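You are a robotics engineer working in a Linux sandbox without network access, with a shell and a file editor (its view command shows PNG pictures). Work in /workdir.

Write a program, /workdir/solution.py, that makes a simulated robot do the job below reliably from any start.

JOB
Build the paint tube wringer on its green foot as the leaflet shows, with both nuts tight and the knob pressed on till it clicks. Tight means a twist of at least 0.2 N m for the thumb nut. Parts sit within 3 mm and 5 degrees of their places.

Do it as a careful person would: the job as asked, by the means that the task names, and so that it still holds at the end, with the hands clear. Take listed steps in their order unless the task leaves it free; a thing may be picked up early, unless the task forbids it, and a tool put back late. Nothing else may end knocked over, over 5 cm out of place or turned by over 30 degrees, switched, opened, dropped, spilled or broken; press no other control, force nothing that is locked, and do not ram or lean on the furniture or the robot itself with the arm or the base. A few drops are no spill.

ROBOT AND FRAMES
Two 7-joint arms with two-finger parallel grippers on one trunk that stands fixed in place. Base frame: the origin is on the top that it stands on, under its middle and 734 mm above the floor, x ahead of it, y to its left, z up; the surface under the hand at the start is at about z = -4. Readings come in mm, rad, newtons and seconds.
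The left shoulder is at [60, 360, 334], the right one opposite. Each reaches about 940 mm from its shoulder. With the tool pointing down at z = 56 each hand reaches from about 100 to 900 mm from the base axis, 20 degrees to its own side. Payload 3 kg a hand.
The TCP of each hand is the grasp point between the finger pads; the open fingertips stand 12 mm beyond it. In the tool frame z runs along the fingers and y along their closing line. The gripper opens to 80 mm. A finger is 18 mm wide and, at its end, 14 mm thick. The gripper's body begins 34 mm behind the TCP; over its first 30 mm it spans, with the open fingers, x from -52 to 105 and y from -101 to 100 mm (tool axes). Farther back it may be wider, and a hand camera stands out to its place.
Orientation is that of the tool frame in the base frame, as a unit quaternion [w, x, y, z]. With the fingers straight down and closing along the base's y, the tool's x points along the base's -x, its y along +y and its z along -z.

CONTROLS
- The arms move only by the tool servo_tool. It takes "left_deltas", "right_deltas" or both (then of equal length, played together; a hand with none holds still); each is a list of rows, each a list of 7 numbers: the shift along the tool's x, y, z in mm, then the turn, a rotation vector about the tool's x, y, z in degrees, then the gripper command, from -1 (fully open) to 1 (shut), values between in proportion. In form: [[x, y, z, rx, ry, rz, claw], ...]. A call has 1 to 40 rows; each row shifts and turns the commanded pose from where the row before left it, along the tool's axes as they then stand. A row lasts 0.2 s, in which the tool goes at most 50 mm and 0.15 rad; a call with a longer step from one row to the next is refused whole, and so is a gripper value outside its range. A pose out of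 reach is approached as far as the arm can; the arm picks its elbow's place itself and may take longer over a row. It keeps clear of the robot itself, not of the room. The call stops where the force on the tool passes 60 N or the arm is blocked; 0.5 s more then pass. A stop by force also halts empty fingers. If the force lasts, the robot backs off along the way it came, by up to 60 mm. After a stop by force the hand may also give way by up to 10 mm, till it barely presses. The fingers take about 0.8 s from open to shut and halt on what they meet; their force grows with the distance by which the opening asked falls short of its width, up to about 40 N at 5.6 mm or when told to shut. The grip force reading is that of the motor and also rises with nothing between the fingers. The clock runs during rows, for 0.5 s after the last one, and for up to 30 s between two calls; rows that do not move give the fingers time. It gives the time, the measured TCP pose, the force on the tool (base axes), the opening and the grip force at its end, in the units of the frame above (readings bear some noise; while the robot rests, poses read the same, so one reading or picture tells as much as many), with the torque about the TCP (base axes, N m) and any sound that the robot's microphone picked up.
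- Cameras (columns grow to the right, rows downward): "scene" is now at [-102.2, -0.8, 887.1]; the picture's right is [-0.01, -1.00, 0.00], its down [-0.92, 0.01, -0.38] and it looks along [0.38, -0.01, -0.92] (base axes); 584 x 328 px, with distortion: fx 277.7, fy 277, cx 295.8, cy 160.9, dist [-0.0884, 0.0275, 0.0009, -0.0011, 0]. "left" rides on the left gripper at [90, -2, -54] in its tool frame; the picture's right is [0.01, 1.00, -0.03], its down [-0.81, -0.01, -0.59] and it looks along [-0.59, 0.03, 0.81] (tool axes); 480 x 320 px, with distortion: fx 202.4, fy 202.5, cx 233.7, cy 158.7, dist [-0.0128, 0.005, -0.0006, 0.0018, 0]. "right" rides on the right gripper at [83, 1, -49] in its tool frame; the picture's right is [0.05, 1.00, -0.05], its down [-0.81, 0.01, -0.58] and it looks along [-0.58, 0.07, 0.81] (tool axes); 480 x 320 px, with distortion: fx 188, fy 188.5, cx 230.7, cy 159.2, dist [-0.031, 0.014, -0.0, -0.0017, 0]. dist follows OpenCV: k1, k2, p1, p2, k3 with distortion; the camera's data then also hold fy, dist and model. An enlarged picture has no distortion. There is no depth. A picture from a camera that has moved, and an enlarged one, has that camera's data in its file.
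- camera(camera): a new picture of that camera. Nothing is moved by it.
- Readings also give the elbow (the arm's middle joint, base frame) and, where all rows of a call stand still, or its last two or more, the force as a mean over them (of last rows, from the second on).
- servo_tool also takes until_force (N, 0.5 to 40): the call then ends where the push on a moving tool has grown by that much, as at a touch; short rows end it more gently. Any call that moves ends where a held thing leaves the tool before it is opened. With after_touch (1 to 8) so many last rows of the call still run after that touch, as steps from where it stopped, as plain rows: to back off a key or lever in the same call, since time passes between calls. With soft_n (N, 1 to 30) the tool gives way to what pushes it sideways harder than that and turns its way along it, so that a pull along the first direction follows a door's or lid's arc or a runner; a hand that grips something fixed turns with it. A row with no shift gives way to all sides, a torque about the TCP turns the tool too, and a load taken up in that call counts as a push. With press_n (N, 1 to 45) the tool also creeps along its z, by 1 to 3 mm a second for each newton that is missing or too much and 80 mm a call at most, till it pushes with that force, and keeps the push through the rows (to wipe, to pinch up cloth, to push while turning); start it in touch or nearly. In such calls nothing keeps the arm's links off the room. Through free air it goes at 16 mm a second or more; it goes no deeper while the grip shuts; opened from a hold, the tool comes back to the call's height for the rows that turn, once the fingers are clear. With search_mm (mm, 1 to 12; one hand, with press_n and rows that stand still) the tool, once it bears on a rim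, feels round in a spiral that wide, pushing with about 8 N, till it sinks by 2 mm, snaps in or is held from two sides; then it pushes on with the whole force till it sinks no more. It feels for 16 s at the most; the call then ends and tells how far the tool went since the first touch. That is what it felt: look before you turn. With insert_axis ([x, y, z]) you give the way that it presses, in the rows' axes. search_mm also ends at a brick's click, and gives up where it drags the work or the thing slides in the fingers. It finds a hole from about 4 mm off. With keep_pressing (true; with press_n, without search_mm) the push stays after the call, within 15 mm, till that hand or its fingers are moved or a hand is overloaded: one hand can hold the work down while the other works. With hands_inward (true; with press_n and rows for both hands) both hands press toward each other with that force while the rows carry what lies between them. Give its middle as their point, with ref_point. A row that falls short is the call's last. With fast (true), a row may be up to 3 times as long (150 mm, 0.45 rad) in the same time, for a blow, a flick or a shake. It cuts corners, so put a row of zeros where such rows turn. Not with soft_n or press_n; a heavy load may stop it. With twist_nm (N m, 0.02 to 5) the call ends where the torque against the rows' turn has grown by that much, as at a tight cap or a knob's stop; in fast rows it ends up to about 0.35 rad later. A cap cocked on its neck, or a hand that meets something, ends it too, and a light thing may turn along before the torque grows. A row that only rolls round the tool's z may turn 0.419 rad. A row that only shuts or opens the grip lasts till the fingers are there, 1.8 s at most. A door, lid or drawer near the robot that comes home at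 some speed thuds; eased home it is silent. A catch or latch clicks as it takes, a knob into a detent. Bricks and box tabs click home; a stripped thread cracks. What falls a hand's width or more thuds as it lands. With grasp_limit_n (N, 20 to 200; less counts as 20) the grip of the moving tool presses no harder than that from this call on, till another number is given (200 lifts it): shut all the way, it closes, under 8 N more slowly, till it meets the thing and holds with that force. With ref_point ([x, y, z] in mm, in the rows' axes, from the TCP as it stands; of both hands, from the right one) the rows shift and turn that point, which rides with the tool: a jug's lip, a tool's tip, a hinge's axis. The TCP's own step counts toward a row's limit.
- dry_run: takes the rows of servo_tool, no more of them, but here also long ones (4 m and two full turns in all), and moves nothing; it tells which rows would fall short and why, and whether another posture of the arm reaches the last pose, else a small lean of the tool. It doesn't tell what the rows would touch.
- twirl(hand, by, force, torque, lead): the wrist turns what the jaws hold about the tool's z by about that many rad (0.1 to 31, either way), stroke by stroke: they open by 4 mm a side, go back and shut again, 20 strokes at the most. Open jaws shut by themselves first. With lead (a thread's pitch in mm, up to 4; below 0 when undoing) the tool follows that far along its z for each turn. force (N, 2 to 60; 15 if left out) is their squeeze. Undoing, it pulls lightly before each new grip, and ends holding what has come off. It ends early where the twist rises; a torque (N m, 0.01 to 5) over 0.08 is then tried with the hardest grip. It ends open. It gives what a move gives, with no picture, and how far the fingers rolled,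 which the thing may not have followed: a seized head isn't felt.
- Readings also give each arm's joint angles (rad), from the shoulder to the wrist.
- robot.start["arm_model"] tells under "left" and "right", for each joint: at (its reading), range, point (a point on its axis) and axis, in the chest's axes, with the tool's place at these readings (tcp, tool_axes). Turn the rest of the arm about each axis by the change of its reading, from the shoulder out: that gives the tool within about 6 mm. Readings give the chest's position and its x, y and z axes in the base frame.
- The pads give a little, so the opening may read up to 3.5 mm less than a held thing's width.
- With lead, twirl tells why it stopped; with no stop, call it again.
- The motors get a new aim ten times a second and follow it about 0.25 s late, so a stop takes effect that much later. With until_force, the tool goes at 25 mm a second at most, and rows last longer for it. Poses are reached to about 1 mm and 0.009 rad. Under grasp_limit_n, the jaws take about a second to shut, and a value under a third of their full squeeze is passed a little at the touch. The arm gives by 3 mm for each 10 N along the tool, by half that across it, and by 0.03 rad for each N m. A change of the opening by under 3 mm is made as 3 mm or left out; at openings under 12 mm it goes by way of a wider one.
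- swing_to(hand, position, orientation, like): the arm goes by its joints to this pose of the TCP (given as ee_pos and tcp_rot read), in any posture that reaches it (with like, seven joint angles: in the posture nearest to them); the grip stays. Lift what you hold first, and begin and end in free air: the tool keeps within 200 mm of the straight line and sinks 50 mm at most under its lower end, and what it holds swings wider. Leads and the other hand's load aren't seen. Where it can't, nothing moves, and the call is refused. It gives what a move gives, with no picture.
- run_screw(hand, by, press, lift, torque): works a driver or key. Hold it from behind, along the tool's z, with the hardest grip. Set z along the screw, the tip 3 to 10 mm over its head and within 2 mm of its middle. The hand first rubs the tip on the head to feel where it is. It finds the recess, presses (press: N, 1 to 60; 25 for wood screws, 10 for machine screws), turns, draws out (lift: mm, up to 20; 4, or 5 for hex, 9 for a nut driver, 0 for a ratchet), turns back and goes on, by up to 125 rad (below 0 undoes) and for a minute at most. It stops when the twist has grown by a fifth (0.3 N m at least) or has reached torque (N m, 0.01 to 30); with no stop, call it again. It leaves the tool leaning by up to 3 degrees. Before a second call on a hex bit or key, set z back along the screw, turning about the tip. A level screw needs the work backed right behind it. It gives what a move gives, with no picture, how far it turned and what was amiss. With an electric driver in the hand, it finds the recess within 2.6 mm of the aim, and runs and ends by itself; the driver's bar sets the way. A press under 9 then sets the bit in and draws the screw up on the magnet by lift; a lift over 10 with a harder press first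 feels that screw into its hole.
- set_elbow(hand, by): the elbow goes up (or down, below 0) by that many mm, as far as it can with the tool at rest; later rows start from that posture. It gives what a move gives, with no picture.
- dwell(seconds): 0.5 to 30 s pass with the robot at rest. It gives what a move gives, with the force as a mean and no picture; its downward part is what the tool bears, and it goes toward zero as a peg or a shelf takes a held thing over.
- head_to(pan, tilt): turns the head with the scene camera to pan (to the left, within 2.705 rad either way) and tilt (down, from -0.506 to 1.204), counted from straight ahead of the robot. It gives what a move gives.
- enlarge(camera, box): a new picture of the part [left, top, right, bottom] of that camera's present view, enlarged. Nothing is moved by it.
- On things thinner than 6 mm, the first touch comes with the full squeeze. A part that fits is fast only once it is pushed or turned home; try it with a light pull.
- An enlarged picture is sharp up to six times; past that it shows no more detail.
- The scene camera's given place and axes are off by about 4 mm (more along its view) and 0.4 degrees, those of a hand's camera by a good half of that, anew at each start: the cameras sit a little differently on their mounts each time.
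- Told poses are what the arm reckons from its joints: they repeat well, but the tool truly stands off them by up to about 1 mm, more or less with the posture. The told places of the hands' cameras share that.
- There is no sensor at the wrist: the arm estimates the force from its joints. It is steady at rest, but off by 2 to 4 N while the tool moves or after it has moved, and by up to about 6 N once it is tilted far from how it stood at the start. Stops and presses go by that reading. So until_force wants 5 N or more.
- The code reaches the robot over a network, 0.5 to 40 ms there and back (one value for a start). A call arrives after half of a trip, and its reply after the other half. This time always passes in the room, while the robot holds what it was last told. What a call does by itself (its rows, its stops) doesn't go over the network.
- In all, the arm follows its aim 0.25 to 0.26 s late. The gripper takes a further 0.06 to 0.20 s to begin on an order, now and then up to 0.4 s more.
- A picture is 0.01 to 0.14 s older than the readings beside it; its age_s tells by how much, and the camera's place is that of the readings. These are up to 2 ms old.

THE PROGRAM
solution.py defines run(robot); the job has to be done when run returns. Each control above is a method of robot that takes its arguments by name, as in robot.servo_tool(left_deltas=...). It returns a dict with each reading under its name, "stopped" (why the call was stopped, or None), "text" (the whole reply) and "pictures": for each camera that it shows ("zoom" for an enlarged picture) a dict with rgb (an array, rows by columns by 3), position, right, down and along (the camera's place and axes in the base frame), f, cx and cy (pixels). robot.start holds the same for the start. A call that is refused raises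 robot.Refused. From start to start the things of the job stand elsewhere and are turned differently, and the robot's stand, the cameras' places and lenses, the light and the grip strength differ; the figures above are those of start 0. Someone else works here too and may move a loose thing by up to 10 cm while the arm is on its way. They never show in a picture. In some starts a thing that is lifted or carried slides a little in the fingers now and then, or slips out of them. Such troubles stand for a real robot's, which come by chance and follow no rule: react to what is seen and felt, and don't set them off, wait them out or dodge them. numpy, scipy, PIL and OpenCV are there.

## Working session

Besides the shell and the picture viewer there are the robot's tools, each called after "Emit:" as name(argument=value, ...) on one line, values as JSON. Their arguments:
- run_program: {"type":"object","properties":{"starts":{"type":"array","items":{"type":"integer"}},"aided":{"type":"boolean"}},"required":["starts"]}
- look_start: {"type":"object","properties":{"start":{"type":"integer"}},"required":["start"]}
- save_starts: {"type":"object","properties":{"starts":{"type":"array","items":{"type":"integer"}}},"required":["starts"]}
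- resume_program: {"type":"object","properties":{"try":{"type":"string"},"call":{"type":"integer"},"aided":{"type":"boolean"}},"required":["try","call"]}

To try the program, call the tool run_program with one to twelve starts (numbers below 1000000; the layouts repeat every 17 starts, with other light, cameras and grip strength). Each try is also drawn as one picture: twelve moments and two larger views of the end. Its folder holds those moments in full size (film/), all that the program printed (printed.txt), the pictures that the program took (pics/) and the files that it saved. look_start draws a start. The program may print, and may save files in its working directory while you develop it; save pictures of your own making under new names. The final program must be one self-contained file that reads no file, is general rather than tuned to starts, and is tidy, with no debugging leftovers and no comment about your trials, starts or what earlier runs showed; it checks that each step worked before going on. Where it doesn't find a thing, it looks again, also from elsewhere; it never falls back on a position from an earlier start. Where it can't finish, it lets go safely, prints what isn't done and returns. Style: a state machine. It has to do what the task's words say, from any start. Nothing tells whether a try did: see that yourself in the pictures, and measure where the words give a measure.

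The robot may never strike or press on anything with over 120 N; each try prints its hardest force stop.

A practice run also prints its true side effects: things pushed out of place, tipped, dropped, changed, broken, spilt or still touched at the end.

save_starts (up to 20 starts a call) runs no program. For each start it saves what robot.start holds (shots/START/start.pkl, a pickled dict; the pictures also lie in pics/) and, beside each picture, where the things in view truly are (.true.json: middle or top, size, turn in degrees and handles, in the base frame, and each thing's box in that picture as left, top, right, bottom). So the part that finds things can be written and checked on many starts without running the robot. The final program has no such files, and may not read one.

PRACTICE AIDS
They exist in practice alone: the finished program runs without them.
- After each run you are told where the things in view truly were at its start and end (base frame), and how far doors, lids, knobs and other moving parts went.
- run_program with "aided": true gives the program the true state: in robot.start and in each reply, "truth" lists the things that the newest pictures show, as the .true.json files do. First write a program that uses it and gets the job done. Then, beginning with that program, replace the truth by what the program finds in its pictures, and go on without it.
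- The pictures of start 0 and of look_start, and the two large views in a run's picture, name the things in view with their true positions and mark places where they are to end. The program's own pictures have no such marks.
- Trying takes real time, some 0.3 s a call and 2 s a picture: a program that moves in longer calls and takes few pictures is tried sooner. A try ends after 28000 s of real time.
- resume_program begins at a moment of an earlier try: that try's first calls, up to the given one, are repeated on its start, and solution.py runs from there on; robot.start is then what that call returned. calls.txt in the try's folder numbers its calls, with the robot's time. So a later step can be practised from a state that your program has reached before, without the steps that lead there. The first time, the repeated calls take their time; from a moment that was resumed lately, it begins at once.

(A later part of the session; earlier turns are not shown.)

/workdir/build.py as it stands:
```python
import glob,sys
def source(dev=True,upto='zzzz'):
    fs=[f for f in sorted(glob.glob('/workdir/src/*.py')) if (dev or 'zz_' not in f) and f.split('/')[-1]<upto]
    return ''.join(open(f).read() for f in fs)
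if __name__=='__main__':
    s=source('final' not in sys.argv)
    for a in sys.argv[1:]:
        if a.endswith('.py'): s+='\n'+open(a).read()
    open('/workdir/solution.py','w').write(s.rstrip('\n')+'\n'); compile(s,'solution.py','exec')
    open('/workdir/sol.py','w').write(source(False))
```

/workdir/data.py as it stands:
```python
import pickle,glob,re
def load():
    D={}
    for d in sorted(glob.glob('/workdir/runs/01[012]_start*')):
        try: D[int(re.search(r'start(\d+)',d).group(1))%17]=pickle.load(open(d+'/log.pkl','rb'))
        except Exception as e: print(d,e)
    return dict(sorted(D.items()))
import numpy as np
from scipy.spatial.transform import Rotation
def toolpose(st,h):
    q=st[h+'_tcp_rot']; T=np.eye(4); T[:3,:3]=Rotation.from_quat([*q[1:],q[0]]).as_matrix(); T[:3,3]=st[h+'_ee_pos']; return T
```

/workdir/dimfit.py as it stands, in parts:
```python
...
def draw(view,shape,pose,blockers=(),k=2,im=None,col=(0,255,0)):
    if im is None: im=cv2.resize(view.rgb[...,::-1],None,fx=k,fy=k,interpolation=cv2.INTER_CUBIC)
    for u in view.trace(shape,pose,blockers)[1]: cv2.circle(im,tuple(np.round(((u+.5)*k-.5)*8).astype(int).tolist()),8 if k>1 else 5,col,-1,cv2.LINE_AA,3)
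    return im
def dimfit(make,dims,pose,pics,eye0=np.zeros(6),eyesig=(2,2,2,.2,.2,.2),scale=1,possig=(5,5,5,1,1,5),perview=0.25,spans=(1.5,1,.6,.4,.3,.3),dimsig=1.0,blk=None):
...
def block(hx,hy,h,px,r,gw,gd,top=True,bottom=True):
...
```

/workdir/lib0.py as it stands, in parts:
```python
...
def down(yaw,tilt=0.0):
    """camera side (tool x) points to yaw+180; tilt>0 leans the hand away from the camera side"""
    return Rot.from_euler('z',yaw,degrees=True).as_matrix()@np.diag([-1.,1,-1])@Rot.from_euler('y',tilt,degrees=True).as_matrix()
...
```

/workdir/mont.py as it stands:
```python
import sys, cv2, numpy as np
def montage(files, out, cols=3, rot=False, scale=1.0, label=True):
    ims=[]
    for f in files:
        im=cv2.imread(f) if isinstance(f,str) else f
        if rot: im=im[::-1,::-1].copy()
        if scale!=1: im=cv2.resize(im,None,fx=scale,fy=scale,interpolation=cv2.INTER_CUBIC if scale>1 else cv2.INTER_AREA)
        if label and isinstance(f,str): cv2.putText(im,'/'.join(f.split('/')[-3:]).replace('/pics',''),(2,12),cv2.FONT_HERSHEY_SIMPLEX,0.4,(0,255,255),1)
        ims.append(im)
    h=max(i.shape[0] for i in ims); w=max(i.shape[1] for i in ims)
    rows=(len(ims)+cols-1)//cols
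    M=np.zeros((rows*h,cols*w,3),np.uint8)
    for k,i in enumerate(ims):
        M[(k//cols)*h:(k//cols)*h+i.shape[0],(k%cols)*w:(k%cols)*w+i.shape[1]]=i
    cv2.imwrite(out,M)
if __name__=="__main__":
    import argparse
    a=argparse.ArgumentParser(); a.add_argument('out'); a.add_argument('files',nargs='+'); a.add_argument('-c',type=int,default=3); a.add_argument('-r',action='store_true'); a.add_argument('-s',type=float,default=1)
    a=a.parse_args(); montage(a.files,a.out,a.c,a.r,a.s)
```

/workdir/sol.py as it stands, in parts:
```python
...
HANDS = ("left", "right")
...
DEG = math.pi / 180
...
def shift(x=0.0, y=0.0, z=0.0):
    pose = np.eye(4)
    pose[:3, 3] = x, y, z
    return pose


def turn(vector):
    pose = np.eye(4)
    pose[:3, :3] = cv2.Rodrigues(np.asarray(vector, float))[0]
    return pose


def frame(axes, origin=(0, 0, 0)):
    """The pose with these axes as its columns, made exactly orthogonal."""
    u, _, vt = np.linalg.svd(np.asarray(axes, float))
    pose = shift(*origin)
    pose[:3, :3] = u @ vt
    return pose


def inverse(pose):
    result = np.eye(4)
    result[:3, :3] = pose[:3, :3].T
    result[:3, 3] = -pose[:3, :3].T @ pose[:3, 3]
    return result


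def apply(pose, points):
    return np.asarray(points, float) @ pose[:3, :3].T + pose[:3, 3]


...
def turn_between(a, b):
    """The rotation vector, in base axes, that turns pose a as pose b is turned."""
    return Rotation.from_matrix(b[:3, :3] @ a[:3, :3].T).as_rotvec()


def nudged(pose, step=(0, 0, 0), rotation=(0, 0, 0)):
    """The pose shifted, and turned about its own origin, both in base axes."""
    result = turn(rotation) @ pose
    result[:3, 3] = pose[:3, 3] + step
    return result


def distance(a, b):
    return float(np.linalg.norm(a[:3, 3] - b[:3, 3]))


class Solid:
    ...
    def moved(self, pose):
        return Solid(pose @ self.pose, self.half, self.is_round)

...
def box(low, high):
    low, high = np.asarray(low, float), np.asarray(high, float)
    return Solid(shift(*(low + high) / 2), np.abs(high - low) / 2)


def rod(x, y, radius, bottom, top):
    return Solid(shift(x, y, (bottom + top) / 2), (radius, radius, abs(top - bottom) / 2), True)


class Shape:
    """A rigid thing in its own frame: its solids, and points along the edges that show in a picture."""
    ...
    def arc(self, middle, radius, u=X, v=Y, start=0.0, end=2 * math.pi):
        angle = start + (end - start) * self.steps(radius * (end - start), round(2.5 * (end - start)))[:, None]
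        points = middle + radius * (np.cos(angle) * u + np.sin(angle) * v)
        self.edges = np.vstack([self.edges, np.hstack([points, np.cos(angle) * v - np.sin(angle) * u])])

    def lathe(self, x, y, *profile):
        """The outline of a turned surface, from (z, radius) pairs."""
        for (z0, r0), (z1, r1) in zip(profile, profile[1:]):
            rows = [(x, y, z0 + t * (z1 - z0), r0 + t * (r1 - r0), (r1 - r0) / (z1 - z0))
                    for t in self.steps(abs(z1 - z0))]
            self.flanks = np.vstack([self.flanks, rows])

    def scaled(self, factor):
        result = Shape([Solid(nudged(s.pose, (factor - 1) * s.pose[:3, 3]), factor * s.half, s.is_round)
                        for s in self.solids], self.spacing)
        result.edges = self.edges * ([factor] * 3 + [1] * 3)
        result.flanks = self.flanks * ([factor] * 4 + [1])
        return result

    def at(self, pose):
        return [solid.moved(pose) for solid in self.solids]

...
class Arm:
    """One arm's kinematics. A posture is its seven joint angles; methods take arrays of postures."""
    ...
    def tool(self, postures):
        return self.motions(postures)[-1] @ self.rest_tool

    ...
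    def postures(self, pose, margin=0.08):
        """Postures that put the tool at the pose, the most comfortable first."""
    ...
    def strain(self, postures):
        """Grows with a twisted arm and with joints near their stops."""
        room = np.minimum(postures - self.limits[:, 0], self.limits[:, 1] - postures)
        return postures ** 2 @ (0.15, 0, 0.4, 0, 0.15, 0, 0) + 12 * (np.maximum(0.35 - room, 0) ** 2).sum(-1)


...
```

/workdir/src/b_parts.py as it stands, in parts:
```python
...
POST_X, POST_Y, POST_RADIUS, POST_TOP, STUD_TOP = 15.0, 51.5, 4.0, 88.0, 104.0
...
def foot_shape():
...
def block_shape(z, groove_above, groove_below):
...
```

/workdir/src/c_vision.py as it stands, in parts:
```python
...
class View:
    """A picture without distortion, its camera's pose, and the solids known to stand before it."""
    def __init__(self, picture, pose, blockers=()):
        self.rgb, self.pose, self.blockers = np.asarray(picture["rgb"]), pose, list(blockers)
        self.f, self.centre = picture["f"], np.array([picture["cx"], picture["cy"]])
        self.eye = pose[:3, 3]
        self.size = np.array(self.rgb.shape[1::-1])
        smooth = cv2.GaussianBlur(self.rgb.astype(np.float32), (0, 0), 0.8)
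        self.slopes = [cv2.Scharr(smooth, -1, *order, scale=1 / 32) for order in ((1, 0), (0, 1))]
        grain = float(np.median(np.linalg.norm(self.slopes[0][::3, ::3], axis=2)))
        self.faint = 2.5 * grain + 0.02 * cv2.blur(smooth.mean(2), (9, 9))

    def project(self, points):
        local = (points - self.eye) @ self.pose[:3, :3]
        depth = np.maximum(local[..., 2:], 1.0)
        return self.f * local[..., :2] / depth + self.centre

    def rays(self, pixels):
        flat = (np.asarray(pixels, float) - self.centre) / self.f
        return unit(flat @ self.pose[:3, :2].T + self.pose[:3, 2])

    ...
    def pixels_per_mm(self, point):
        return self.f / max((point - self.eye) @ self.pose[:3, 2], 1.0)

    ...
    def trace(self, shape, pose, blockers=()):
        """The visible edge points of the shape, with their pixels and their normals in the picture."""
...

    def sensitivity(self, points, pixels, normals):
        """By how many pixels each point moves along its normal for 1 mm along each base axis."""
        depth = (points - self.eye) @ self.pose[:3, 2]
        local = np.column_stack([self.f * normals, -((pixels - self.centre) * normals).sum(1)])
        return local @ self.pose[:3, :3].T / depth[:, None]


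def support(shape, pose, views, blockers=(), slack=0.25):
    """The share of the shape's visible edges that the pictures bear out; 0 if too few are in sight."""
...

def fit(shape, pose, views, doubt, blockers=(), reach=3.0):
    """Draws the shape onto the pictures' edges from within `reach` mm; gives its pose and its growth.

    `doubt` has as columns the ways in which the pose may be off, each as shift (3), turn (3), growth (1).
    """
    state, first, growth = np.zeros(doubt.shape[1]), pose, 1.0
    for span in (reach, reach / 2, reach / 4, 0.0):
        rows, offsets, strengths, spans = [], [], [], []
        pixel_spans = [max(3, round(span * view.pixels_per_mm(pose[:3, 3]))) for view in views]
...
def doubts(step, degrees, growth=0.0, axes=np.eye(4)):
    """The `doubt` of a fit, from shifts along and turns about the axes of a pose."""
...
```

```bash
cd /workdir
cat >> src/b_parts.py <<'E'

def pads_shape(width):
    """The finger pads, in the tool frame."""
    shape = Shape([], 0.8)
    for side in (-1, 1):
        for line in (((8.76, 9.48, -5.2), (8.76, 9.48, 7)), ((7.8, 8.51, -5.91), (-7.8, 8.51, -5.91)),
                     ((-8.76, 8, -5.91), (-8.76, 0, -5.91), (-3, 0, -5.91)), ((7, 0.5, 10.64), (7, 7, 10.64))):
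            shape.line(*[(x, side * (width / 2 + y), z) for x, y, z in line])
    return shape


def gripper_solids(width):
    """The fingers, then the body, its side box and the camera with its stalk, in the tool frame."""
    solids = []
    for side in (-1, 1):
        inner = side * width / 2
        solids += [box((-8.8, inner, -6), (8.8, inner + side * 14, 11.7)),
                   box((-10, inner + side * 8, -16), (10, inner + side * 21, -6)),
                   box((-10.5, inner + side * 12, -34), (10.5, inner + side * 26, -16))]
    return solids + [box((-21, -102, -60), (21, 102, -34)), box((-30, -102, -105), (30, 102, -60)),
                     box((-52, -16, -80), (-20, 16, -44)), box((72, -20, -86), (112, 20, -44)),
                     box((25, -6, -96), (80, 6, -64))]

E
python3 - <<'E'
import re
s=open('/workdir/src/c_vision.py').read()
s=s.replace('''    def sensitivity(self''','''    def nearness(self, step):
        """For eight directions, on a grid of that step, how near an edge across that direction is."""
        if step not in self.charts:
            gx, gy = self.slopes
            xx, xy, yy = (gx * gx).sum(2), (gx * gy).sum(2), (gy * gy).sum(2)
            angle, slope = 0.5 * np.arctan2(2 * xy, xx - yy), np.sqrt(xx + yy) / (self.faint + 1e-3)
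            vector = [np.clip(100 * slope * wave(angle), -2e4, 2e4).astype(np.int16) for wave in (np.cos, np.sin)]
            ridge = cv2.Canny(*vector, 70, 110, L2gradient=True) > 0
            layers = []
            for direction in np.arange(8) * math.pi / 8:
                aligned = ridge & (np.abs(np.cos(angle - direction)) > math.cos(22 * DEG))
                gaps = [cv2.distanceTransform(np.uint8(~edges), cv2.DIST_L2, 3)[::step, ::step]
                        for edges in (aligned, aligned & (slope > 3))]
                layers.append(np.exp(-0.5 * (np.minimum(gaps, 99) / (1.5 * step)) ** 2).mean(0))
            self.charts[step] = np.array(layers)
        return self.charts[step]

    def sensitivity(self''')
s=s.replace('''cv2.blur(smooth.mean(2), (9, 9))
''','''cv2.blur(smooth.mean(2), (9, 9))
        self.charts = {}
''')
s=s.replace('''def fit(shape''','''def slide(shape, poses, view, reach, blockers=(), normal=Z, count=4):
    """Slides each pose by up to `reach` mm, square to the normal, to match the picture; gives the best."""
    density = view.pixels_per_mm(poses[0][:3, 3])
    step = max(1, round(0.5 * density))
    span = min(math.ceil(reach * density / step), 70)
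    charts = np.pad(view.nearness(step), ((0, 0), (span, span + 1), (span, span + 1)))
    windows = np.lib.stride_tricks.sliding_window_view(charts, (2 * span + 1,) * 2, (1, 2))
    found = []
    for pose in poses:
        _, pixels, normals = view.trace(shape, pose, blockers)
        column, row = np.round(pixels / step).astype(int).T
        direction = np.round(np.arctan2(normals[:, 1], normals[:, 0]) * 8 / math.pi).astype(int) % 8
        scores = windows[direction, row, column].sum(0) / max(len(pixels), 30)
        best = np.array(np.unravel_index(scores.argmax(), scores.shape))[::-1]
        ray = view.rays(view.project(pose[:3, 3]) + step * (best - span))
        middle = view.eye + ray * ((pose[:3, 3] - view.eye) @ normal) / (ray @ normal)
        found.append((scores.max(), nudged(pose, middle - pose[:3, 3]) if len(pixels) else pose))
    return [pose for _, pose in sorted(found, key=lambda pair: -pair[0])[:count]]


def fit(shape''')
open('/workdir/src/c_vision.py','w').write(s)
E
cat > src/f_robot.py <<'E'

# ---------------------------------------------------------------------------------------- the robot

def told_pose(picture):
    return frame(np.transpose([picture["right"], picture["down"], picture["along"]]), picture["position"])


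class Camera:
    """Takes enlarged pictures. `error` leads from the camera's told pose to its true one."""

    def __init__(self, robot, name, picture):
        self.robot, self.name = robot, name
        self.told, self.error = told_pose(picture), np.eye(4)
        self.size = np.array(np.shape(picture["rgb"])[1::-1], float)
        self.lens = np.array([[picture["f"], 0, picture["cx"]],
                              [0, picture.get("fy", picture["f"]), picture["cy"]], [0, 0, 1]], float)
        self.distortion = np.array(picture.get("dist", np.zeros(5)), float)

    def pixels(self, points):
        local = apply(inverse(self.told @ self.error), points)
        local[:, 2] = np.maximum(local[:, 2], 0.4 * np.hypot(local[:, 0], local[:, 1]) + 1)
        return cv2.projectPoints(local, np.zeros(3), np.zeros(3), self.lens, self.distortion)[0][:, 0]

    def covers(self, point):
        pixel = self.pixels([point])[0]
        return bool(((pixel > 8) & (pixel < self.size - 8)).all())

    def look(self, points=None, margin=0.0, blockers=()):
        """A view of the points with that margin round them, or of all that the camera sees."""
        middle, half = self.size / 2, self.size / 2
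        if points is not None:
            around = np.reshape(points, (-1, 1, 3)) + margin * np.vstack([np.eye(3), -np.eye(3)]) @ self.told[:3, :3].T
            pixels = np.clip(self.pixels(around.reshape(-1, 3)), 0, self.size)
            half = half * max(1 / 6, *np.ptp(pixels, axis=0) / self.size)
            middle = np.clip((pixels.min(0) + pixels.max(0)) / 2, half, self.size - half)
        corners = np.clip([middle - half, middle + half], 0, self.size)
        picture = self.robot.enlarge(camera=self.name, box=corners.ravel().tolist())["pictures"]["zoom"]
        return View(picture, self.told @ self.error @ inverse(self.told) @ told_pose(picture), blockers)


class Hand:
    """One arm with its gripper and camera, and its latest readings."""

    def __init__(self, robot, name):
        start = robot.start
        self.robot, self.name, self.side = robot, name, 1 if name == "left" else -1
        chest = frame(np.transpose(start["chest axes"]), start["chest position"])
        self.arm = Arm(start["arm_model"][name], chest, self.side)
        self.camera = Camera(robot, name, start["pictures"][name])
        self.mount = inverse(self.pose_in(start)) @ self.camera.told
        self.claw = -1.0
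        self.read(start)

    def pose_in(self, reply):
        w, x, y, z = reply[f"{self.name}_tcp_rot"]
        return frame(Rotation.from_quat([x, y, z, w]).as_matrix(), reply[f"{self.name}_ee_pos"])

    def read(self, reply):
        self.pose = self.pose_in(reply)
        self.posture = np.array(reply[f"{self.name}_joint angles"], float)
        self.force = np.array(reply[f"{self.name}_wrist_force"], float)
        self.width = float(reply[f"{self.name}_width"])
        self.camera.told = self.pose @ self.mount
        return reply

    def servo(self, rows, **options):
        rows = [[*map(float, row), self.claw] for row in rows]
        return self.read(self.robot.servo_tool(**{f"{self.name}_deltas": rows}, **options))

    def move(self, target, speed=100.0, **options):
        """Moves the tool straight to the target."""
        step = target[:3, 3] - self.pose[:3, 3]
        rotation = turn_between(self.pose, target) @ self.pose[:3, :3]
        count = math.ceil(5 * max(np.linalg.norm(step), 200 * np.linalg.norm(rotation)) / min(speed, 140))
        count = min(max(count, 1), 40)
        return self.servo([[*step @ (self.pose @ turn(rotation * k / count))[:3, :3] / count,
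                            *rotation / DEG / count] for k in range(count)], **options)

    def settle(self, target, within=0.35):
        """Corrects what the joints' friction leaves of a move."""
        for _ in range(4):
            if distance(self.pose, target) < within and np.linalg.norm(turn_between(self.pose, target)) < 0.008:
                break
            self.move(target, 40)

    def swing(self, posture):
        pose = self.arm.tool(posture[None])[0]
        x, y, z, w = Rotation.from_matrix(pose[:3, :3]).as_quat().tolist()
        return self.read(self.robot.swing_to(hand=self.name, position=pose[:3, 3].tolist(),
                                             orientation=[w, x, y, z], like=posture.tolist()))

    def set_jaws(self, width, **options):
        self.claw = float(np.clip(1 - width / 40, -1, 1))
        return self.servo(np.zeros((3, 6)), **options)

    def rest(self):
        return self.read(self.robot.dwell(seconds=0.5))

    def look(self, points=None, margin=0.0):
        return self.camera.look(points, margin, [s.moved(self.pose) for s in gripper_solids(self.width)[:7]])

    def calibrate(self):
        """Finds the camera's error from where it sees the open fingers; tells whether that worked."""
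        pads = pads_shape(self.width)
        views = [self.camera.look(apply(self.pose, (0, side * (self.width / 2 + 5), 3)), 22) for side in (-1, 1)]
        along = self.camera.told[:3, 2]
        seeds = [nudged(self.pose, depth * along) for depth in np.linspace(-9, 9, 7)]
        fits = [fit(pads, seed, views, doubts(3, 0.15), reach=2.0)[0]
                for view in views for seed in slide(pads, seeds, view, 9, normal=along, count=7)]
        seen = max(fits, key=lambda pose: support(pads, pose, views))
        if support(pads, seen, views) < 0.7:
            return False
        self.camera.error = inverse(self.mount) @ inverse(seen) @ self.camera.told @ self.camera.error
        return True

E
cat > t2.py <<'E'
def run(robot):
    import sys,time,pickle; sys.path.insert(0,'/workdir')
    from lib0 import down
    from dimfit import draw
    np.set_printoptions(precision=2,suppress=True,linewidth=160)
    H={h:Hand(robot,h) for h in HANDS}
    ps=lambda P:'%s %s'%(P[:3,3],Rotation.from_matrix(P[:3,:3]).as_rotvec(degrees=True))
    n=[0]
    def dump(tag,v,S,P,b=()):
        n[0]+=1; cv2.imwrite('d%02d_%s.png'%(n[0],tag),draw(v,S,P,b,k=1))
    for h in H.values():
        h.swing(np.array([-0.7,-0.8,0,2.5,0,1.44,-0.5])); t=time.time(); print(h.calibrate(),ps(h.camera.error),time.time()-t)
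    h=H['right']
    def swing(T):
        q=h.arm.postures(T); q=q[np.argmin(h.arm.strain(q)+.05*((q-h.posture)**2).sum(1))]; h.swing(q); print(' swing err',ps(inverse(T)@h.pose))
    F=shift(343,11,8)@turn(-5*DEG*Z); S=foot_shape().scaled(.94); V=[]
    for yaw,tilt in ((50,0),(-50,0),(0,20)):
        T=frame(down(yaw,tilt))@h.mount; T[:3,3]=F[:3,3]+[0,0,40]-230*T[:3,2]; swing(T@inverse(h.mount)); V.append(h.look(F[:3,3]+[0,0,40],85))
    for r in (5,2): F,g=fit(S,F,V,doubts(5,(.05,.05,3),.02),reach=r); S=S.scaled(g); print(ps(F),g,support(S,F,V))
    sc=S.solids[0].half[0]/57; print('scale',sc)
    B=block_shape(15,True,False).scaled(sc); P=shift(399,-136,11)@turn(48*DEG*Z)
    for gy in (0,):
        G=frame(down(-90),(0,0,15*sc-1))
        swing(nudged(P@G,70*Z)); h.set_jaws(62)
        for up in (25,0):
            v=h.look(P[:3,3],42); t=time.time()
            c=[fit(B,p,[v],doubts(5,(1,1,5)))[0] for p in slide(B,[nudged(P,rotation=a*DEG*Z) for a in (-6,0,6)],v,12,count=2)]
            P=max(c,key=lambda p:support(B,p,[v])); print('part',ps(P),support(B,P,[v]),time.time()-t); dump('part',v,B,P)
            T=nudged(P@G,up*Z); r=h.move(T,60,**({} if up else dict(until_force=10))); print(' err',ps(inverse(T)@h.pose),r['stopped'],h.force)
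        r=h.set_jaws(0); print(r['text'])
        grip=inverse(h.pose)@P
        h.move(nudged(h.pose,140*Z))
        goal=F@shift(0,-POST_Y*sc,15*sc)@turn(math.pi*Z)
        hov=nudged(goal,(STUD_TOP*sc+15)*Z)
        swing(hov@inverse(grip))
        for up in (15,3,1):
            v=h.look((h.pose@grip)[:3,3],36); P=fit(B,h.pose@grip,[v],doubts((2,.5,2),(1,4,1),axes=h.pose))[0]; print('grip change',ps(inverse(h.pose)@P@inverse(grip)),support(B,P,[v])); grip=inverse(h.pose)@P; dump('held',v,B,P)
            V=[h.look(apply(F,[(0,-POST_Y*sc,85)]),32),h.look(F[:3,3]+[0,0,30],80)]
            F2=fit(S,F,V,doubts(1,.2),B.at(P),reach=2)[0]; print('foot change',ps(inverse(F)@F2),[support(S,F2,[v],B.at(P)) for v in V]); [dump('foot',v,S,F2,B.at(P)) for v in V]
            goal=F2@shift(0,-POST_Y*sc,15*sc)@turn(math.pi*Z); print('  off',ps(inverse(goal)@P))
            if up>1:
                T=nudged(goal,(STUD_TOP*sc+(3 if up==15 else 1))*Z)@inverse(grip); h.move(T,30); print(' err',ps(inverse(T)@h.pose),h.force)
        for z in (85,70,55,42):
            T=nudged(goal,z*Z)@inverse(grip); r=h.move(T,25,until_force=8); print(z,' err',ps(inverse(T)@h.pose),r['stopped'],h.force)
        r=h.set_jaws(56); print(r['text'])
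        h.move(nudged(h.pose,60*Z)); v=h.look(goal[:3,3],45); P=fit(B,goal,[v],doubts(1,1),S.at(F2))[0]; print('placed',ps(inverse(goal)@P),support(B,P,[v],S.at(F2))); dump('placed',v,B,P,S.at(F2))
E
python3 build.py t2.py
```

```text
(no output)
```

Emit:
run_program(starts=[0])

```text
start 0: the program ran to its end; ended at 36 s after 39 calls; force stops 0; side effects: none; picture: runs/013_start0/film.png
truly, at the start (base frame, mm): brass saddle middle [399.0, -136.0, 11.0], turned -42.0 degrees; brass saddle middle [80.0, 152.0, 11.0], turned 47.0 degrees; spacer block middle [303.0, 283.0, 11.0], turned 25.0 degrees; spacer block middle [251.0, -183.0, 11.0], turned -107.0 degrees; top block middle [287.0, 101.0, 6.0], turned 166.0 degrees; top block middle [422.0, -2.0, 6.0], turned 58.0 degrees; drive roller middle [386.0, 268.0, 17.0], turned 153.0 degrees; top roller middle [449.0, 251.0, 17.0], turned -27.0 degrees; bridge plate middle [432.0, -255.0, 18.0], turned -89.0 degrees; thumb nut middle [127.0, -212.0, 3.0], turned -162.0 degrees; thumb nut middle [270.0, -281.0, 3.0], turned -48.0 degrees; winding knob middle [401.0, -366.0, 24.0], turned 29.0 degrees; leaflet middle [616.0, 30.0, 129.0], turned -91.0 degrees; roller board middle [419.0, 266.0, 2.0], turned -117.0 degrees; bridge board middle [402.0, -292.0, 5.0], turned -89.0 degrees
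truly, at the end (base frame, mm): brass saddle middle [338.0, -38.0, 22.0], turned 84.0 degrees; brass saddle middle [80.0, 152.0, 11.0], turned 47.0 degrees; spacer block middle [303.0, 283.0, 11.0], turned 25.0 degrees; spacer block middle [251.0, -183.0, 11.0], turned -107.0 degrees; top block middle [287.0, 101.0, 6.0], turned 166.0 degrees; top block middle [422.0, -2.0, 6.0], turned 58.0 degrees; drive roller middle [386.0, 268.0, 17.0], turned 153.0 degrees; top roller middle [449.0, 251.0, 17.0], turned -27.0 degrees; bridge plate middle [432.0, -255.0, 18.0], turned -89.0 degrees; thumb nut middle [127.0, -212.0, 3.0], turned -162.0 degrees; thumb nut middle [270.0, -281.0, 3.0], turned -48.0 degrees; winding knob middle [401.0, -366.0, 24.0], turned 29.0 degrees; leaflet middle [616.0, 30.0, 129.0], turned -91.0 degrees; bridge board middle [402.0, -292.0, 5.0], turned -89.0 degrees; roller board middle [419.0, 266.0, 2.0], turned -117.0 degrees; steel cup middle [315.0, 528.0, 11.0], turned -86.0 degrees
0.0]
right_wrist_force: [1.6, 1.7, -0.6]
right_mean force: [1.45, 1.53, -0.67]
right_moment: [-0.23, 0.3, -0.04]
right_width: 43.4
right_gripper_force: 39.9
right_joint angles: [0.511, 0.361, 0.031, 2.656, -0.209, 0.119, 1.489]
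right_elbow: [222.8, -265.0, 601.0]
right joints allow a turn about the tool's z of: [1.571, -5.934]
chest position: [-0.1, 0.1, 333.9]
chest axes: [[1.0, 0.0, 0.0], [0.0, 1.0, 0.0], [0.0, 0.0, 1.0]]
head pan, tilt: [-0.014, 1.18]
 swing err [ 0.05 -0.02  0.03] [ 0.26 -0.28  0.25]
grip change [-0.7  -0.07 -0.21] [-0.15  1.11  0.04] 0.8576744367710593
foot change [-0.09 -0.08  0.4 ] [ 0.03 -0.    0.04] [0.8734427445159672, 0.8468028952174272]
  off [ -0.01  -0.76 113.5 ] [ 0.85  0.11 -0.33]
 err [0.49 1.15 0.57] [-0.4   0.06  0.01] [ 1.1 -0.2 -1.1]
grip change [ 0.05 -0.17 -0.18] [ 0.03  0.09 -0.12] 0.9012280214816215
foot change [-0.03 -0.14  0.54] [-0.   -0.03  0.06] [0.891520210071592, 0.8156627378335986]
  off [  1.24   0.38 101.12] [ 0.13 -0.4   0.1 ]
 err [ 0.11 -0.93 -0.44] [ 0.17  0.18 -0.1 ] [ 1.1  1.2 -2.3]
grip change [-0.09 -0.   -0.  ] [ 0.05 -0.19  0.07] 0.8321924721995372
foot change [-0.13 -0.11  0.48] [-0.12 -0.    0.07] [0.8920504862604838, 0.8093695802044001]
  off [ -0.92   0.15 100.09] [-0.13  0.24  0.01]
85  err [-1.06 -0.51 -0.07] [ 0.33 -0.05 -0.02] None [ 1.5  1.1 -1.5]
70  err [-0.43 -0.16 -0.48] [-0.08 -0.11 -0.01] None [ 4.2  0.3 -0.4]
55  err [-0.2   0.02  0.22] [-0.16 -0.19 -0.01] None [ 3.6  2.9 -0.4]
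42  err [-0.32 -0.07 -0.38] [ 0.09  0.2  -0.34] None [ 5.2  3.  -1.2]
time_s: 35.2
left_ee_pos: [297.5, 560.0, 438.4]
left_tcp_rot: [0.002, -0.099, 0.995, 0.001]
left_wrist_force: [-0.9, -0.2, -0.6]
left_mean force: [-0.94, -0.22, -0.59]
left_moment: [0.05, -0.1, 0.02]
left_width: 79.9
left_gripper_force: 0.2
left_joint angles: [-0.672, -0.801, -0.021, 2.503, -0.014, 1.438, -0.483]
left_elbow: [-74.2, 256.2, 612.9]
right_ee_pos: [338.3, -37.6, 76.5]
right_tcp_rot: [0.004, -0.678, 0.735, 0.006]
right_wrist_force: [1.5, -0.4, -0.9]
right_mean force: [1.51, -0.33, -1.12]
right_moment: [-0.11, 0.24, -0.07]
right_width: 56.3
right_gripper_force: 0.0
right_joint angles: [0.169, 0.264, 0.597, 2.623, -0.442, 0.319, -0.319]
right_elbow: [198.1, -288.9, 621.0]
right joints allow a turn about the tool's z of: [3.491, -3.84]
chest position: [-0.1, 0.1, 333.9]
chest axes: [[1.0, 0.0, 0.0], [0.0, 1.0, 0.0], [0.0, 0.0, 1.0]]
head pan, tilt: [-0.014, 1.18]
placed [ 0.15  0.12 -0.23] [ 0.13  0.15 -0.82] 0.7540312698820988
```

```bash
cd /workdir/runs/013_start0; grep -v "^left\|^right\|^chest\|^head" printed.txt | head -20; cat calls.txt | cut -c1-110 | sed -n 1,24p; python3 ../../mont.py /tmp/a.png d0[1-5]*.png d09*.png d10*.png d12*.png -c 4 -s .85
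```

```text
True [-1.33  0.99  0.3 ] [-0.01 -0.07 -0.15] 0.8577678203582764
True [ 1.58  1.44 -2.37] [-0.05 -0.1  -0.05] 0.8478527069091797
 swing err [-0.03  0.29 -0.01] [-0.05  0.1  -0.05]
 swing err [-0.41  0.05  0.09] [0.05 0.1  0.05]
 swing err [0.1  0.12 0.23] [-0.15  0.15  0.21]
[342.99  11.21   6.97] [ 0.05  0.05 -5.12] 1.0094876660458536 0.6847229416846206
[342.96  11.23   6.99] [ 0.08  0.08 -5.11] 0.9999814764911089 0.6905024045342598
scale 0.9489008287845703
 swing err [ 0.08 -0.21 -0.27] [-0.02  0.25 -0.06]
part [ 399.38 -136.57   10.36] [-0.42 -0.2  47.51] 0.9758196534154356 0.05447053909301758
 err [-0.22  0.2   0.09] [ 0.06 -0.06 -0.03] None [1.8 2.2 0.2]
part [ 399.54 -136.57   10.41] [-0.75 -0.39 47.6 ] 0.8855935509167722 0.04749441146850586
 err [-0.32  0.1   0.35] [-0.17 -0.08 -0.1 ] None [ 1.4  1.6 -0.7]
time_s: 21.0
 swing err [ 0.05 -0.02  0.03] [ 0.26 -0.28  0.25]
grip change [-0.7  -0.07 -0.21] [-0.15  1.11  0.04] 0.8576744367710593
foot change [-0.09 -0.08  0.4 ] [ 0.03 -0.    0.04] [0.8734427445159672, 0.8468028952174272]
  off [ -0.01  -0.76 113.5 ] [ 0.85  0.11 -0.33]
 err [0.49 1.15 0.57] [-0.4   0.06  0.01] [ 1.1 -0.2 -1.1]
grip change [ 0.05 -0.17 -0.18] [ 0.03  0.09 -0.12] 0.9012280214816215
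1 2.3 s swing_to
2 2.3 s enlarge
3 2.3 s enlarge
4 4.6 s swing_to
5 4.6 s enlarge
6 4.6 s enlarge
7 7.5 s swing_to
8 7.5 s enlarge
9 10.8 s swing_to
10 10.8 s enlarge
11 13.2 s swing_to
12 13.2 s enlarge
13 15.0 s swing_to
14 16.5 s servo_tool
15 16.5 s enlarge
16 17.9 s servo_tool
17 17.9 s enlarge
18 19.5 s servo_tool
19 21.0 s servo_tool
20 22.9 s servo_tool
21 26.3 s swing_to
22 26.3 s enlarge
23 26.4 s enlarge
24 26.4 s enlarge
```

View /tmp/a.png

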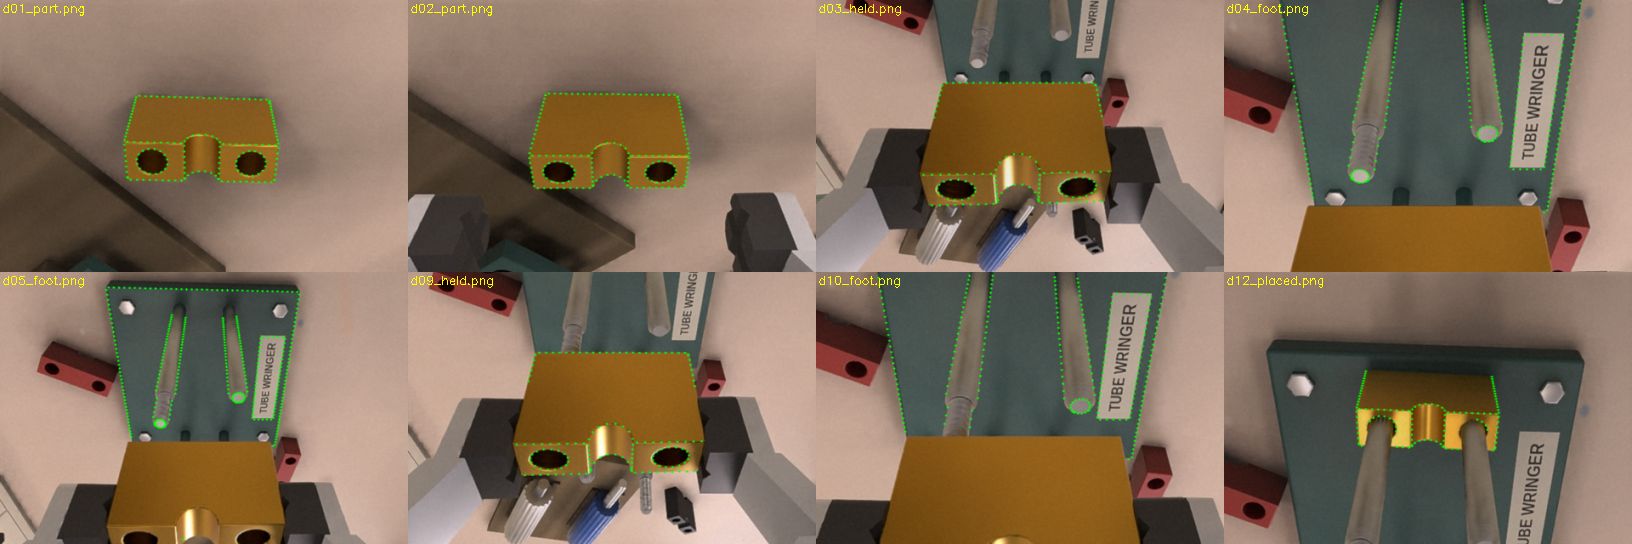

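```bash
cd /workdir; cat > /tmp/g.py <<'E'
from data import *; from dimfit import *
D=load()
nom={'drive roller':[0,0,144],'top roller':[0,0,120],'bridge plate':[8,48,124],'brass saddle':[14,30,46],'top block':[14,20,46],'thumb nut':[14,0,0],'winding knob':[30,0,0]}
SC={}
for k,d in D.items():
    lo,hi=0,9; ex={}
    for t in d['truth']:
        for n,v in zip(nom.get(t['name'],[]),sorted(t['size'])):
            if n: lo=max(lo,(v-.5)/n); hi=min(hi,(v+.5)/n)
        ex[t['name']]=sorted(t['size'])
    s=SC[k]=(lo+hi)/2
    print(k,'%.4f %.4f'%(lo,hi),*[np.round(np.array(ex[n])/s,1) for n in ('top roller','drive roller','thumb nut','winding knob','leaflet','roller board','bridge board') if n in ex])
pickle.dump(SC,open('scales.pkl','wb'))
L=pickle.load(open('runs/007_start0/log.pkl','rb'))
print([(i,e['cam'][0],e['tag']) for i,e in enumerate(L)])
E
python3 - < /tmp/g.py
```

```text
0 0.9458 0.9476 [ 27.5  27.5 120.4] [ 27.5  27.5 143.7] [13.7 27.5 27.5] [29.6 41.2 41.2] [203.9 281.  444.7] [ 11.6 124.6 183.8] [ 18.  123.6 239.8]
1 1.0625 1.0660 [ 27.2  27.2 120.3] [ 27.2  27.2 143.8] [14.1 27.2 27.2] [30.1 41.3 41.3] [172.9 238.7 377.7] [  9.4 101.5 160.7] [ 17.9 109.9 221.8]
2 0.9410 0.9457 [ 27.6  27.6 119.8] [ 27.6  27.6 144.2] [13.8 26.5 26.5] [29.7 41.3 41.3] [197.2 271.4 430.4] [ 11.7 112.4 169.6] [ 18.  119.8 251.2]
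3 1.0605 1.0625 [ 27.3  27.3 119.6] [ 27.3  27.3 144.1] [14.1 27.3 27.3] [30.1 41.5 41.5] [170.5 234.6 371.2] [ 11.3  97.  165.8] [ 16.  111.2 219.5]
4 1.0312 1.0326 [ 27.1  27.1 120.2] [ 27.1  27.1 144.4] [13.6 27.1 27.1] [30.  40.7 40.7] [180.2 248.1 392.5] [ 11.6 114.3 162.8] [ 16.5  99.8 200.6]
5 0.9708 0.9718 [ 27.8  27.8 120.5] [ 27.8  27.8 144.1] [14.4 26.8 26.8] [29.9 41.2 41.2] [203.8 280.  443.7] [ 11.3 118.4 184.3]
6 0.9833 0.9875 [ 27.4  27.4 119.7] [ 27.4  27.4 144.1] [14.2 27.4 27.4] [30.4 40.6 40.6] [199.9 276.  436.4] [ 11.2 114.7 163.4] [ 17.3 104.5 218.2]
7 1.0729 1.0750 [ 27.   27.  120.1] [ 27.   27.  144.3] [14. 27. 27.] [29.8 41.  41. ] [169.5 233.7 370.6] [  9.3  98.7 149. ] [ 16.8 103.4 215.1]
8 0.9340 0.9375 [ 27.8  27.8 119.7] [ 27.8  27.8 144.3] [13.9 26.7 26.7] [29.9 40.6 40.6] [204.1 281.1 444.6] [ 11.8 117.6 181.7]
9 1.0243 1.0250 [ 27.3  27.3 120. ] [ 27.3  27.3 144.4] [13.7 27.3 27.3] [30.3 41.  41. ] [183.5 252.8 400.1] [ 10.7 114.2 175.7] [ 17.6 112.2 231.3]
10 0.9792 0.9798 [ 27.6  27.6 120.5] [ 27.6  27.6 144. ] [14.3 26.5 26.5] [29.6 40.8 40.8] [183.8 254.2 401.2] [ 12.3 109.2 164.4] [ 18.4 112.3 217.5]
11 1.0792 1.0799 [ 27.8  27.8 120.4] [ 27.8  27.8 143.6] [13.9 26.9 26.9] [29.6 40.8 40.8] [191.8 264.  416.9] [  9.3 104.7 151.9] [ 15.7 110.2 217.7]
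12 0.9556 0.9618 [ 27.1  27.1 120. ] [ 27.1  27.1 143.9] [13.6 27.1 27.1] [30.2 40.7 40.7] [190.9 263.9 417.2] [ 12.5 117.9 177.3] [ 18.8 111.6 222.2]
13 1.0729 1.0750 [ 27.   27.  120.1] [ 27.   27.  144.3] [14. 27. 27.] [29.8 41.  41. ] [186.2 257.  406.9] [ 11.2 109.9 164.8] [ 16.8 107.1 194.6]
14 1.0605 1.0625 [ 27.3  27.3 119.6] [ 27.3  27.3 144.1] [14.1 27.3 27.3] [30.1 40.5 40.5] [181.8 250.6 396.6] [ 10.4 100.8 164.9] [ 17.  101.7 207.3]
15 1.0382 1.0444 [ 27.9  27.9 120. ] [ 27.9  27.9 144.1] [14.4 26.9 26.9] [29.8 41.3 41.3] [179.6 246.8 390.9] [ 11.5 112.4 168.1] [ 18.2 105.6 206.5]
16 1.0685 1.0708 [ 27.1  27.1 119.7] [ 27.1  27.1 144. ] [14.  27.1 27.1] [29.9 41.1 41.1] [170.1 234.6 371.1] [ 10.3 109.4 158. ] [ 17.8 100.  203.8]
[(0, 'r', 'foot'), (1, 'r', 'tips'), (2, 'r', 'tips'), (3, 'r', 'foot'), (4, 'r', 'tips'), (5, 'r', 'tips'), (6, 'r', 'foot'), (7, 'r', 'tips'), (8, 'r', 'tips'), (9, 'r', 'foot'), (10, 'r', 'tips'), (11, 'r', 'tips'), (12, 'r', 'foot'), (13, 'r', 'tips'), (14, 'r', 'tips'), (15, 'r', 'foot'), (16, 'r', 'tips'), (17, 'r', 'tips'), (18, 'r', 'saddle'), (19, 'r', 'saddle'), (20, 'r', 'saddle'), (21, 'r', 'saddle'), (22, 'r', 'plate'), (23, 'r', 'plate'), (24, 'r', 'plate'), (25, 'r', 'knob'), (26, 'r', 'knob'), (27, 'r', 'knob'), (28, 'r', 'knob'), (29, 'r', 'knob'), (30, 'r', 'knob'), (31, 'r', 'nut'), (32, 'r', 'nut'), (33, 'r', 'spacer'), (34, 'r', 'spacer'), (35, 'r', 'spacer'), (36, 'l', 'top'), (37, 'l', 'top'), (38, 'l', 'top'), (39, 'l', 'drive'), (40, 'l', 'drive'), (41, 'l', 'drive'), (42, 'l', 'shaft'), (43, 'l', 'roller'), (44, 'l', 'roller'), (45, 'l', 'roller')]
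```

```bash
cd /workdir; cat > /tmp/g.py <<'E'
from data import *; from dimfit import *
L=pickle.load(open('runs/007_start0/log.pkl','rb')); s=.9467
ER=np.array([1.58,1.44,-2.37,-.05,-.1,-.05]); EL=np.array([-1.33,.99,.3,-.01,-.07,-.15]); sg=(.1,.1,.1,.05,.05,.05)
P=lambda *t:[e['pic'] for e in L if e['tag'] in t]
def go(tag,make,dims,pose,pics,E=ER,**k):
    r=dimfit(make,dims,pose,pics,E,sg,scale=s,spans=(3,2,1.5,1,.6,.4,.3,.3),**k); print(tag,r['dims'],'p',r['pose'][:3,3],'sup',r['sup'],'per',r['per'].std()); return r
r=go('foot',foot,dict(hx=57,hy=64.5,px=15,py=51.5,r=4,h=88,sh=86,rs=3,hs=104,tr=2.5,ch=2,trs=2,chs=1.5,l0=-52,l1=-36,ly=35,lz=1),shift(343,11,7)@turn(-5.1*DEG*Z),P('foot','tips'))
go('saddle',lambda **k:block(**k,top=True,bottom=False),dict(hx=23,hy=7,h=15,px=15,r=4.6,gw=5.3,gd=5.3),shift(399.4,-136.5,10.4)@turn(47.6*DEG*Z),P('saddle'))
go('spacer',lambda **k:block(**k),dict(hx=23,hy=7,h=15,px=15,r=4.6,gw=5.3,gd=5.3),shift(251,-183,10.4)@turn(-17*DEG*Z),P('spacer'))
go('plate',plate,dict(hx=24,hy=62,h=4,px=15,py=51.5,r=4.6),shift(432,-255,18)@turn(1*DEG*Z),P('plate'))
rk=go('knob',knob,dict(r=20.5,z1=5,z2=9,rh=12,h=15,b=5.1,rb=20),shift(401,-366,23)@turn(119*DEG*Z)@turn(90*DEG*Y),P('knob'),possig=(5,5,5,3,3,3))
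rd=go('drive',roller,dict(r=13.75,h=43,rs=4.5,a=60,b=84),shift(386,268,17)@turn(63*DEG*Z)@turn(90*DEG*Y)@shift(0,0,-12),P('drive','shaft'),EL,possig=(5,5,5,3,3,3))
rt=go('roller',roller,dict(r=13.75,h=43,rs=4.5,a=60,b=60),shift(449,251,17)@turn(63*DEG*Z)@turn(90*DEG*Y),P('roller'),EL,possig=(5,5,5,3,3,3))
montage([draw(v,q['shape'],q['pose'],k=1) for q,ii in ((rk,(0,2,4)),(rd,(0,1,3)),(rt,(0,1))) for v in [q['views'][i] for i in ii]],'/tmp/a.png',4,scale=.85)
E
python3 - < /tmp/g.py
```

```text
foot {'hx': 57.1, 'hy': 64.59, 'px': 14.99, 'py': 51.49, 'r': 3.97, 'h': 87.96, 'sh': 86.0, 'rs': 2.99, 'hs': 103.98, 'tr': 2.5, 'ch': 2.08, 'trs': 1.99, 'chs': 1.52, 'l0': -52.06, 'l1': -35.88, 'ly': 35.1, 'lz': 0.71} p [343.19  10.85   8.11] sup [0.89, 0.9, 0.91, 0.76, 0.85, 0.96, 0.8, 0.94, 0.96, 0.81, 0.85, 0.8, 0.83, 0.82, 0.96, 0.83, 0.77, 0.84] per 0.11198968543733269
saddle {'hx': 22.86, 'hy': 6.94, 'h': 14.82, 'px': 15.05, 'r': 4.59, 'gw': 5.51, 'gd': 5.37} p [ 399.36 -136.16   10.49] sup [0.98, 0.97, 0.88, 0.7] per 0.13646876313609996
spacer {'hx': 22.98, 'hy': 6.78, 'h': 14.87, 'px': 15.05, 'r': 4.67, 'gw': 5.42, 'gd': 5.27} p [ 251.57 -182.46   10.88] sup [0.88, 0.95, 0.88] per 0.08706438794779707
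plate {'hx': 23.96, 'hy': 62.14, 'h': 3.83, 'px': 15.07, 'py': 51.74, 'r': 4.72} p [ 431.68 -254.74   17.65] sup [0.98, 0.89, 0.99] per 0.0701071096005482
knob {'r': 20.82, 'z1': 4.88, 'z2': 8.83, 'rh': 12.03, 'h': 14.85, 'b': 5.16, 'rb': 19.07} p [ 400.77 -365.62   24.04] sup [0.76, 0.69, 0.77, 0.76, 0.69, 0.61] per 0.08152205961891326
drive {'r': 14.3, 'h': 42.99, 'rs': 4.29, 'a': 60.57, 'b': 84.44} p [381.34 258.18  17.08] sup [0.56, 0.57, 0.58, 0.25] per 0.08522287543811508
roller {'r': 14.22, 'h': 43.37, 'rs': 2.54, 'a': 61.43, 'b': 60.58} p [449.12 250.38  17.42] sup [0.79, 0.81, 0.7] per 0.08522317813748428
```

View /tmp/a.png

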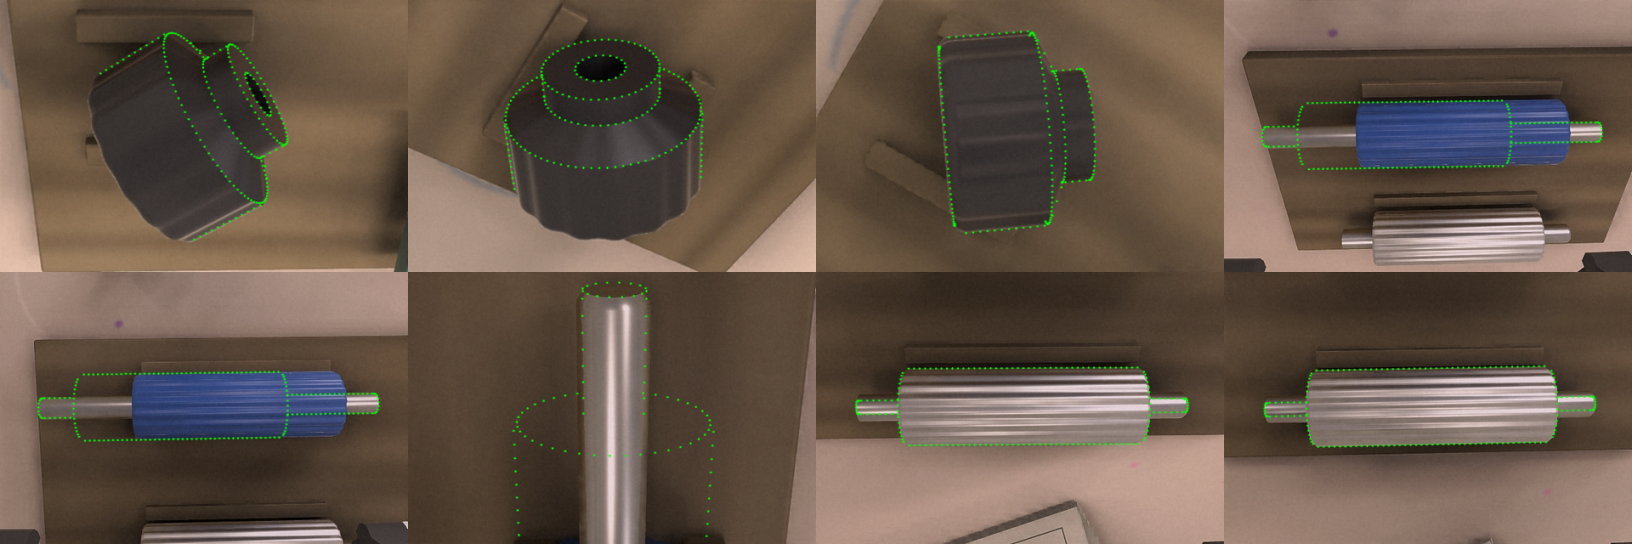

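```bash
cd /workdir; cat > /tmp/g.py <<'E'
from data import *; from dimfit import *
L=pickle.load(open('runs/007_start0/log.pkl','rb')); s=.9467
EL=np.array([-1.33,.99,.3,-.01,-.07,-.15]); sg=(.1,.1,.1,.05,.05,.05)
P=lambda *t:[e['pic'] for e in L if e['tag'] in t]
def roller(r,h,rs,a,b,re,rt,ch):
    S=Shape([rod(0,0,r,-h+1,h-1),rod(0,0,re,-h,h),rod(0,0,rs,-a+ch,b-ch),rod(0,0,rt,-a,b)],2)
    S.lathe(0,0,(-h+1,r),(h-1,r)); S.lathe(0,0,(-a,rt),(-a+ch,rs),(-h,rs)); S.lathe(0,0,(h,rs),(b-ch,rs),(b,rt))
    for z,q in ((-h,re),(h,re),(-a,rt),(b,rt),(-a+ch,rs),(b-ch,rs)): S.arc((0,0,z),q)
    return S
r=dimfit(roller,dict(r=14,h=43,rs=5,a=60,b=84,re=13,rt=3.5,ch=1.5),shift(386,268,17)@turn(243*DEG*Z)@turn(90*DEG*Y)@shift(0,0,-11.4),P('drive','shaft'),EL,sg,scale=s,spans=(2,1,.6,.4,.3,.3),possig=(5,5,5,3,3,3),dimsig=.1)
print(r['dims'],r['sup'],r['pose'][:3,3])
for v in r['views']: v.rgb=(255*(v.rgb/255)**.6).astype(np.uint8)
montage([draw(r['views'][i],r['shape'],r['pose'],k=2) for i in (2,3)],'/tmp/a.png',2,scale=.85)
E
python3 - < /tmp/g.py
```

```text
{'r': 14.13, 'h': 43.13, 'rs': 4.91, 'a': 60.13, 'b': 84.02, 're': 12.92, 'rt': 3.59, 'ch': 1.48} [0.71, 0.66, 0.78, 0.62] [391.09 278.14  18.85]
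```

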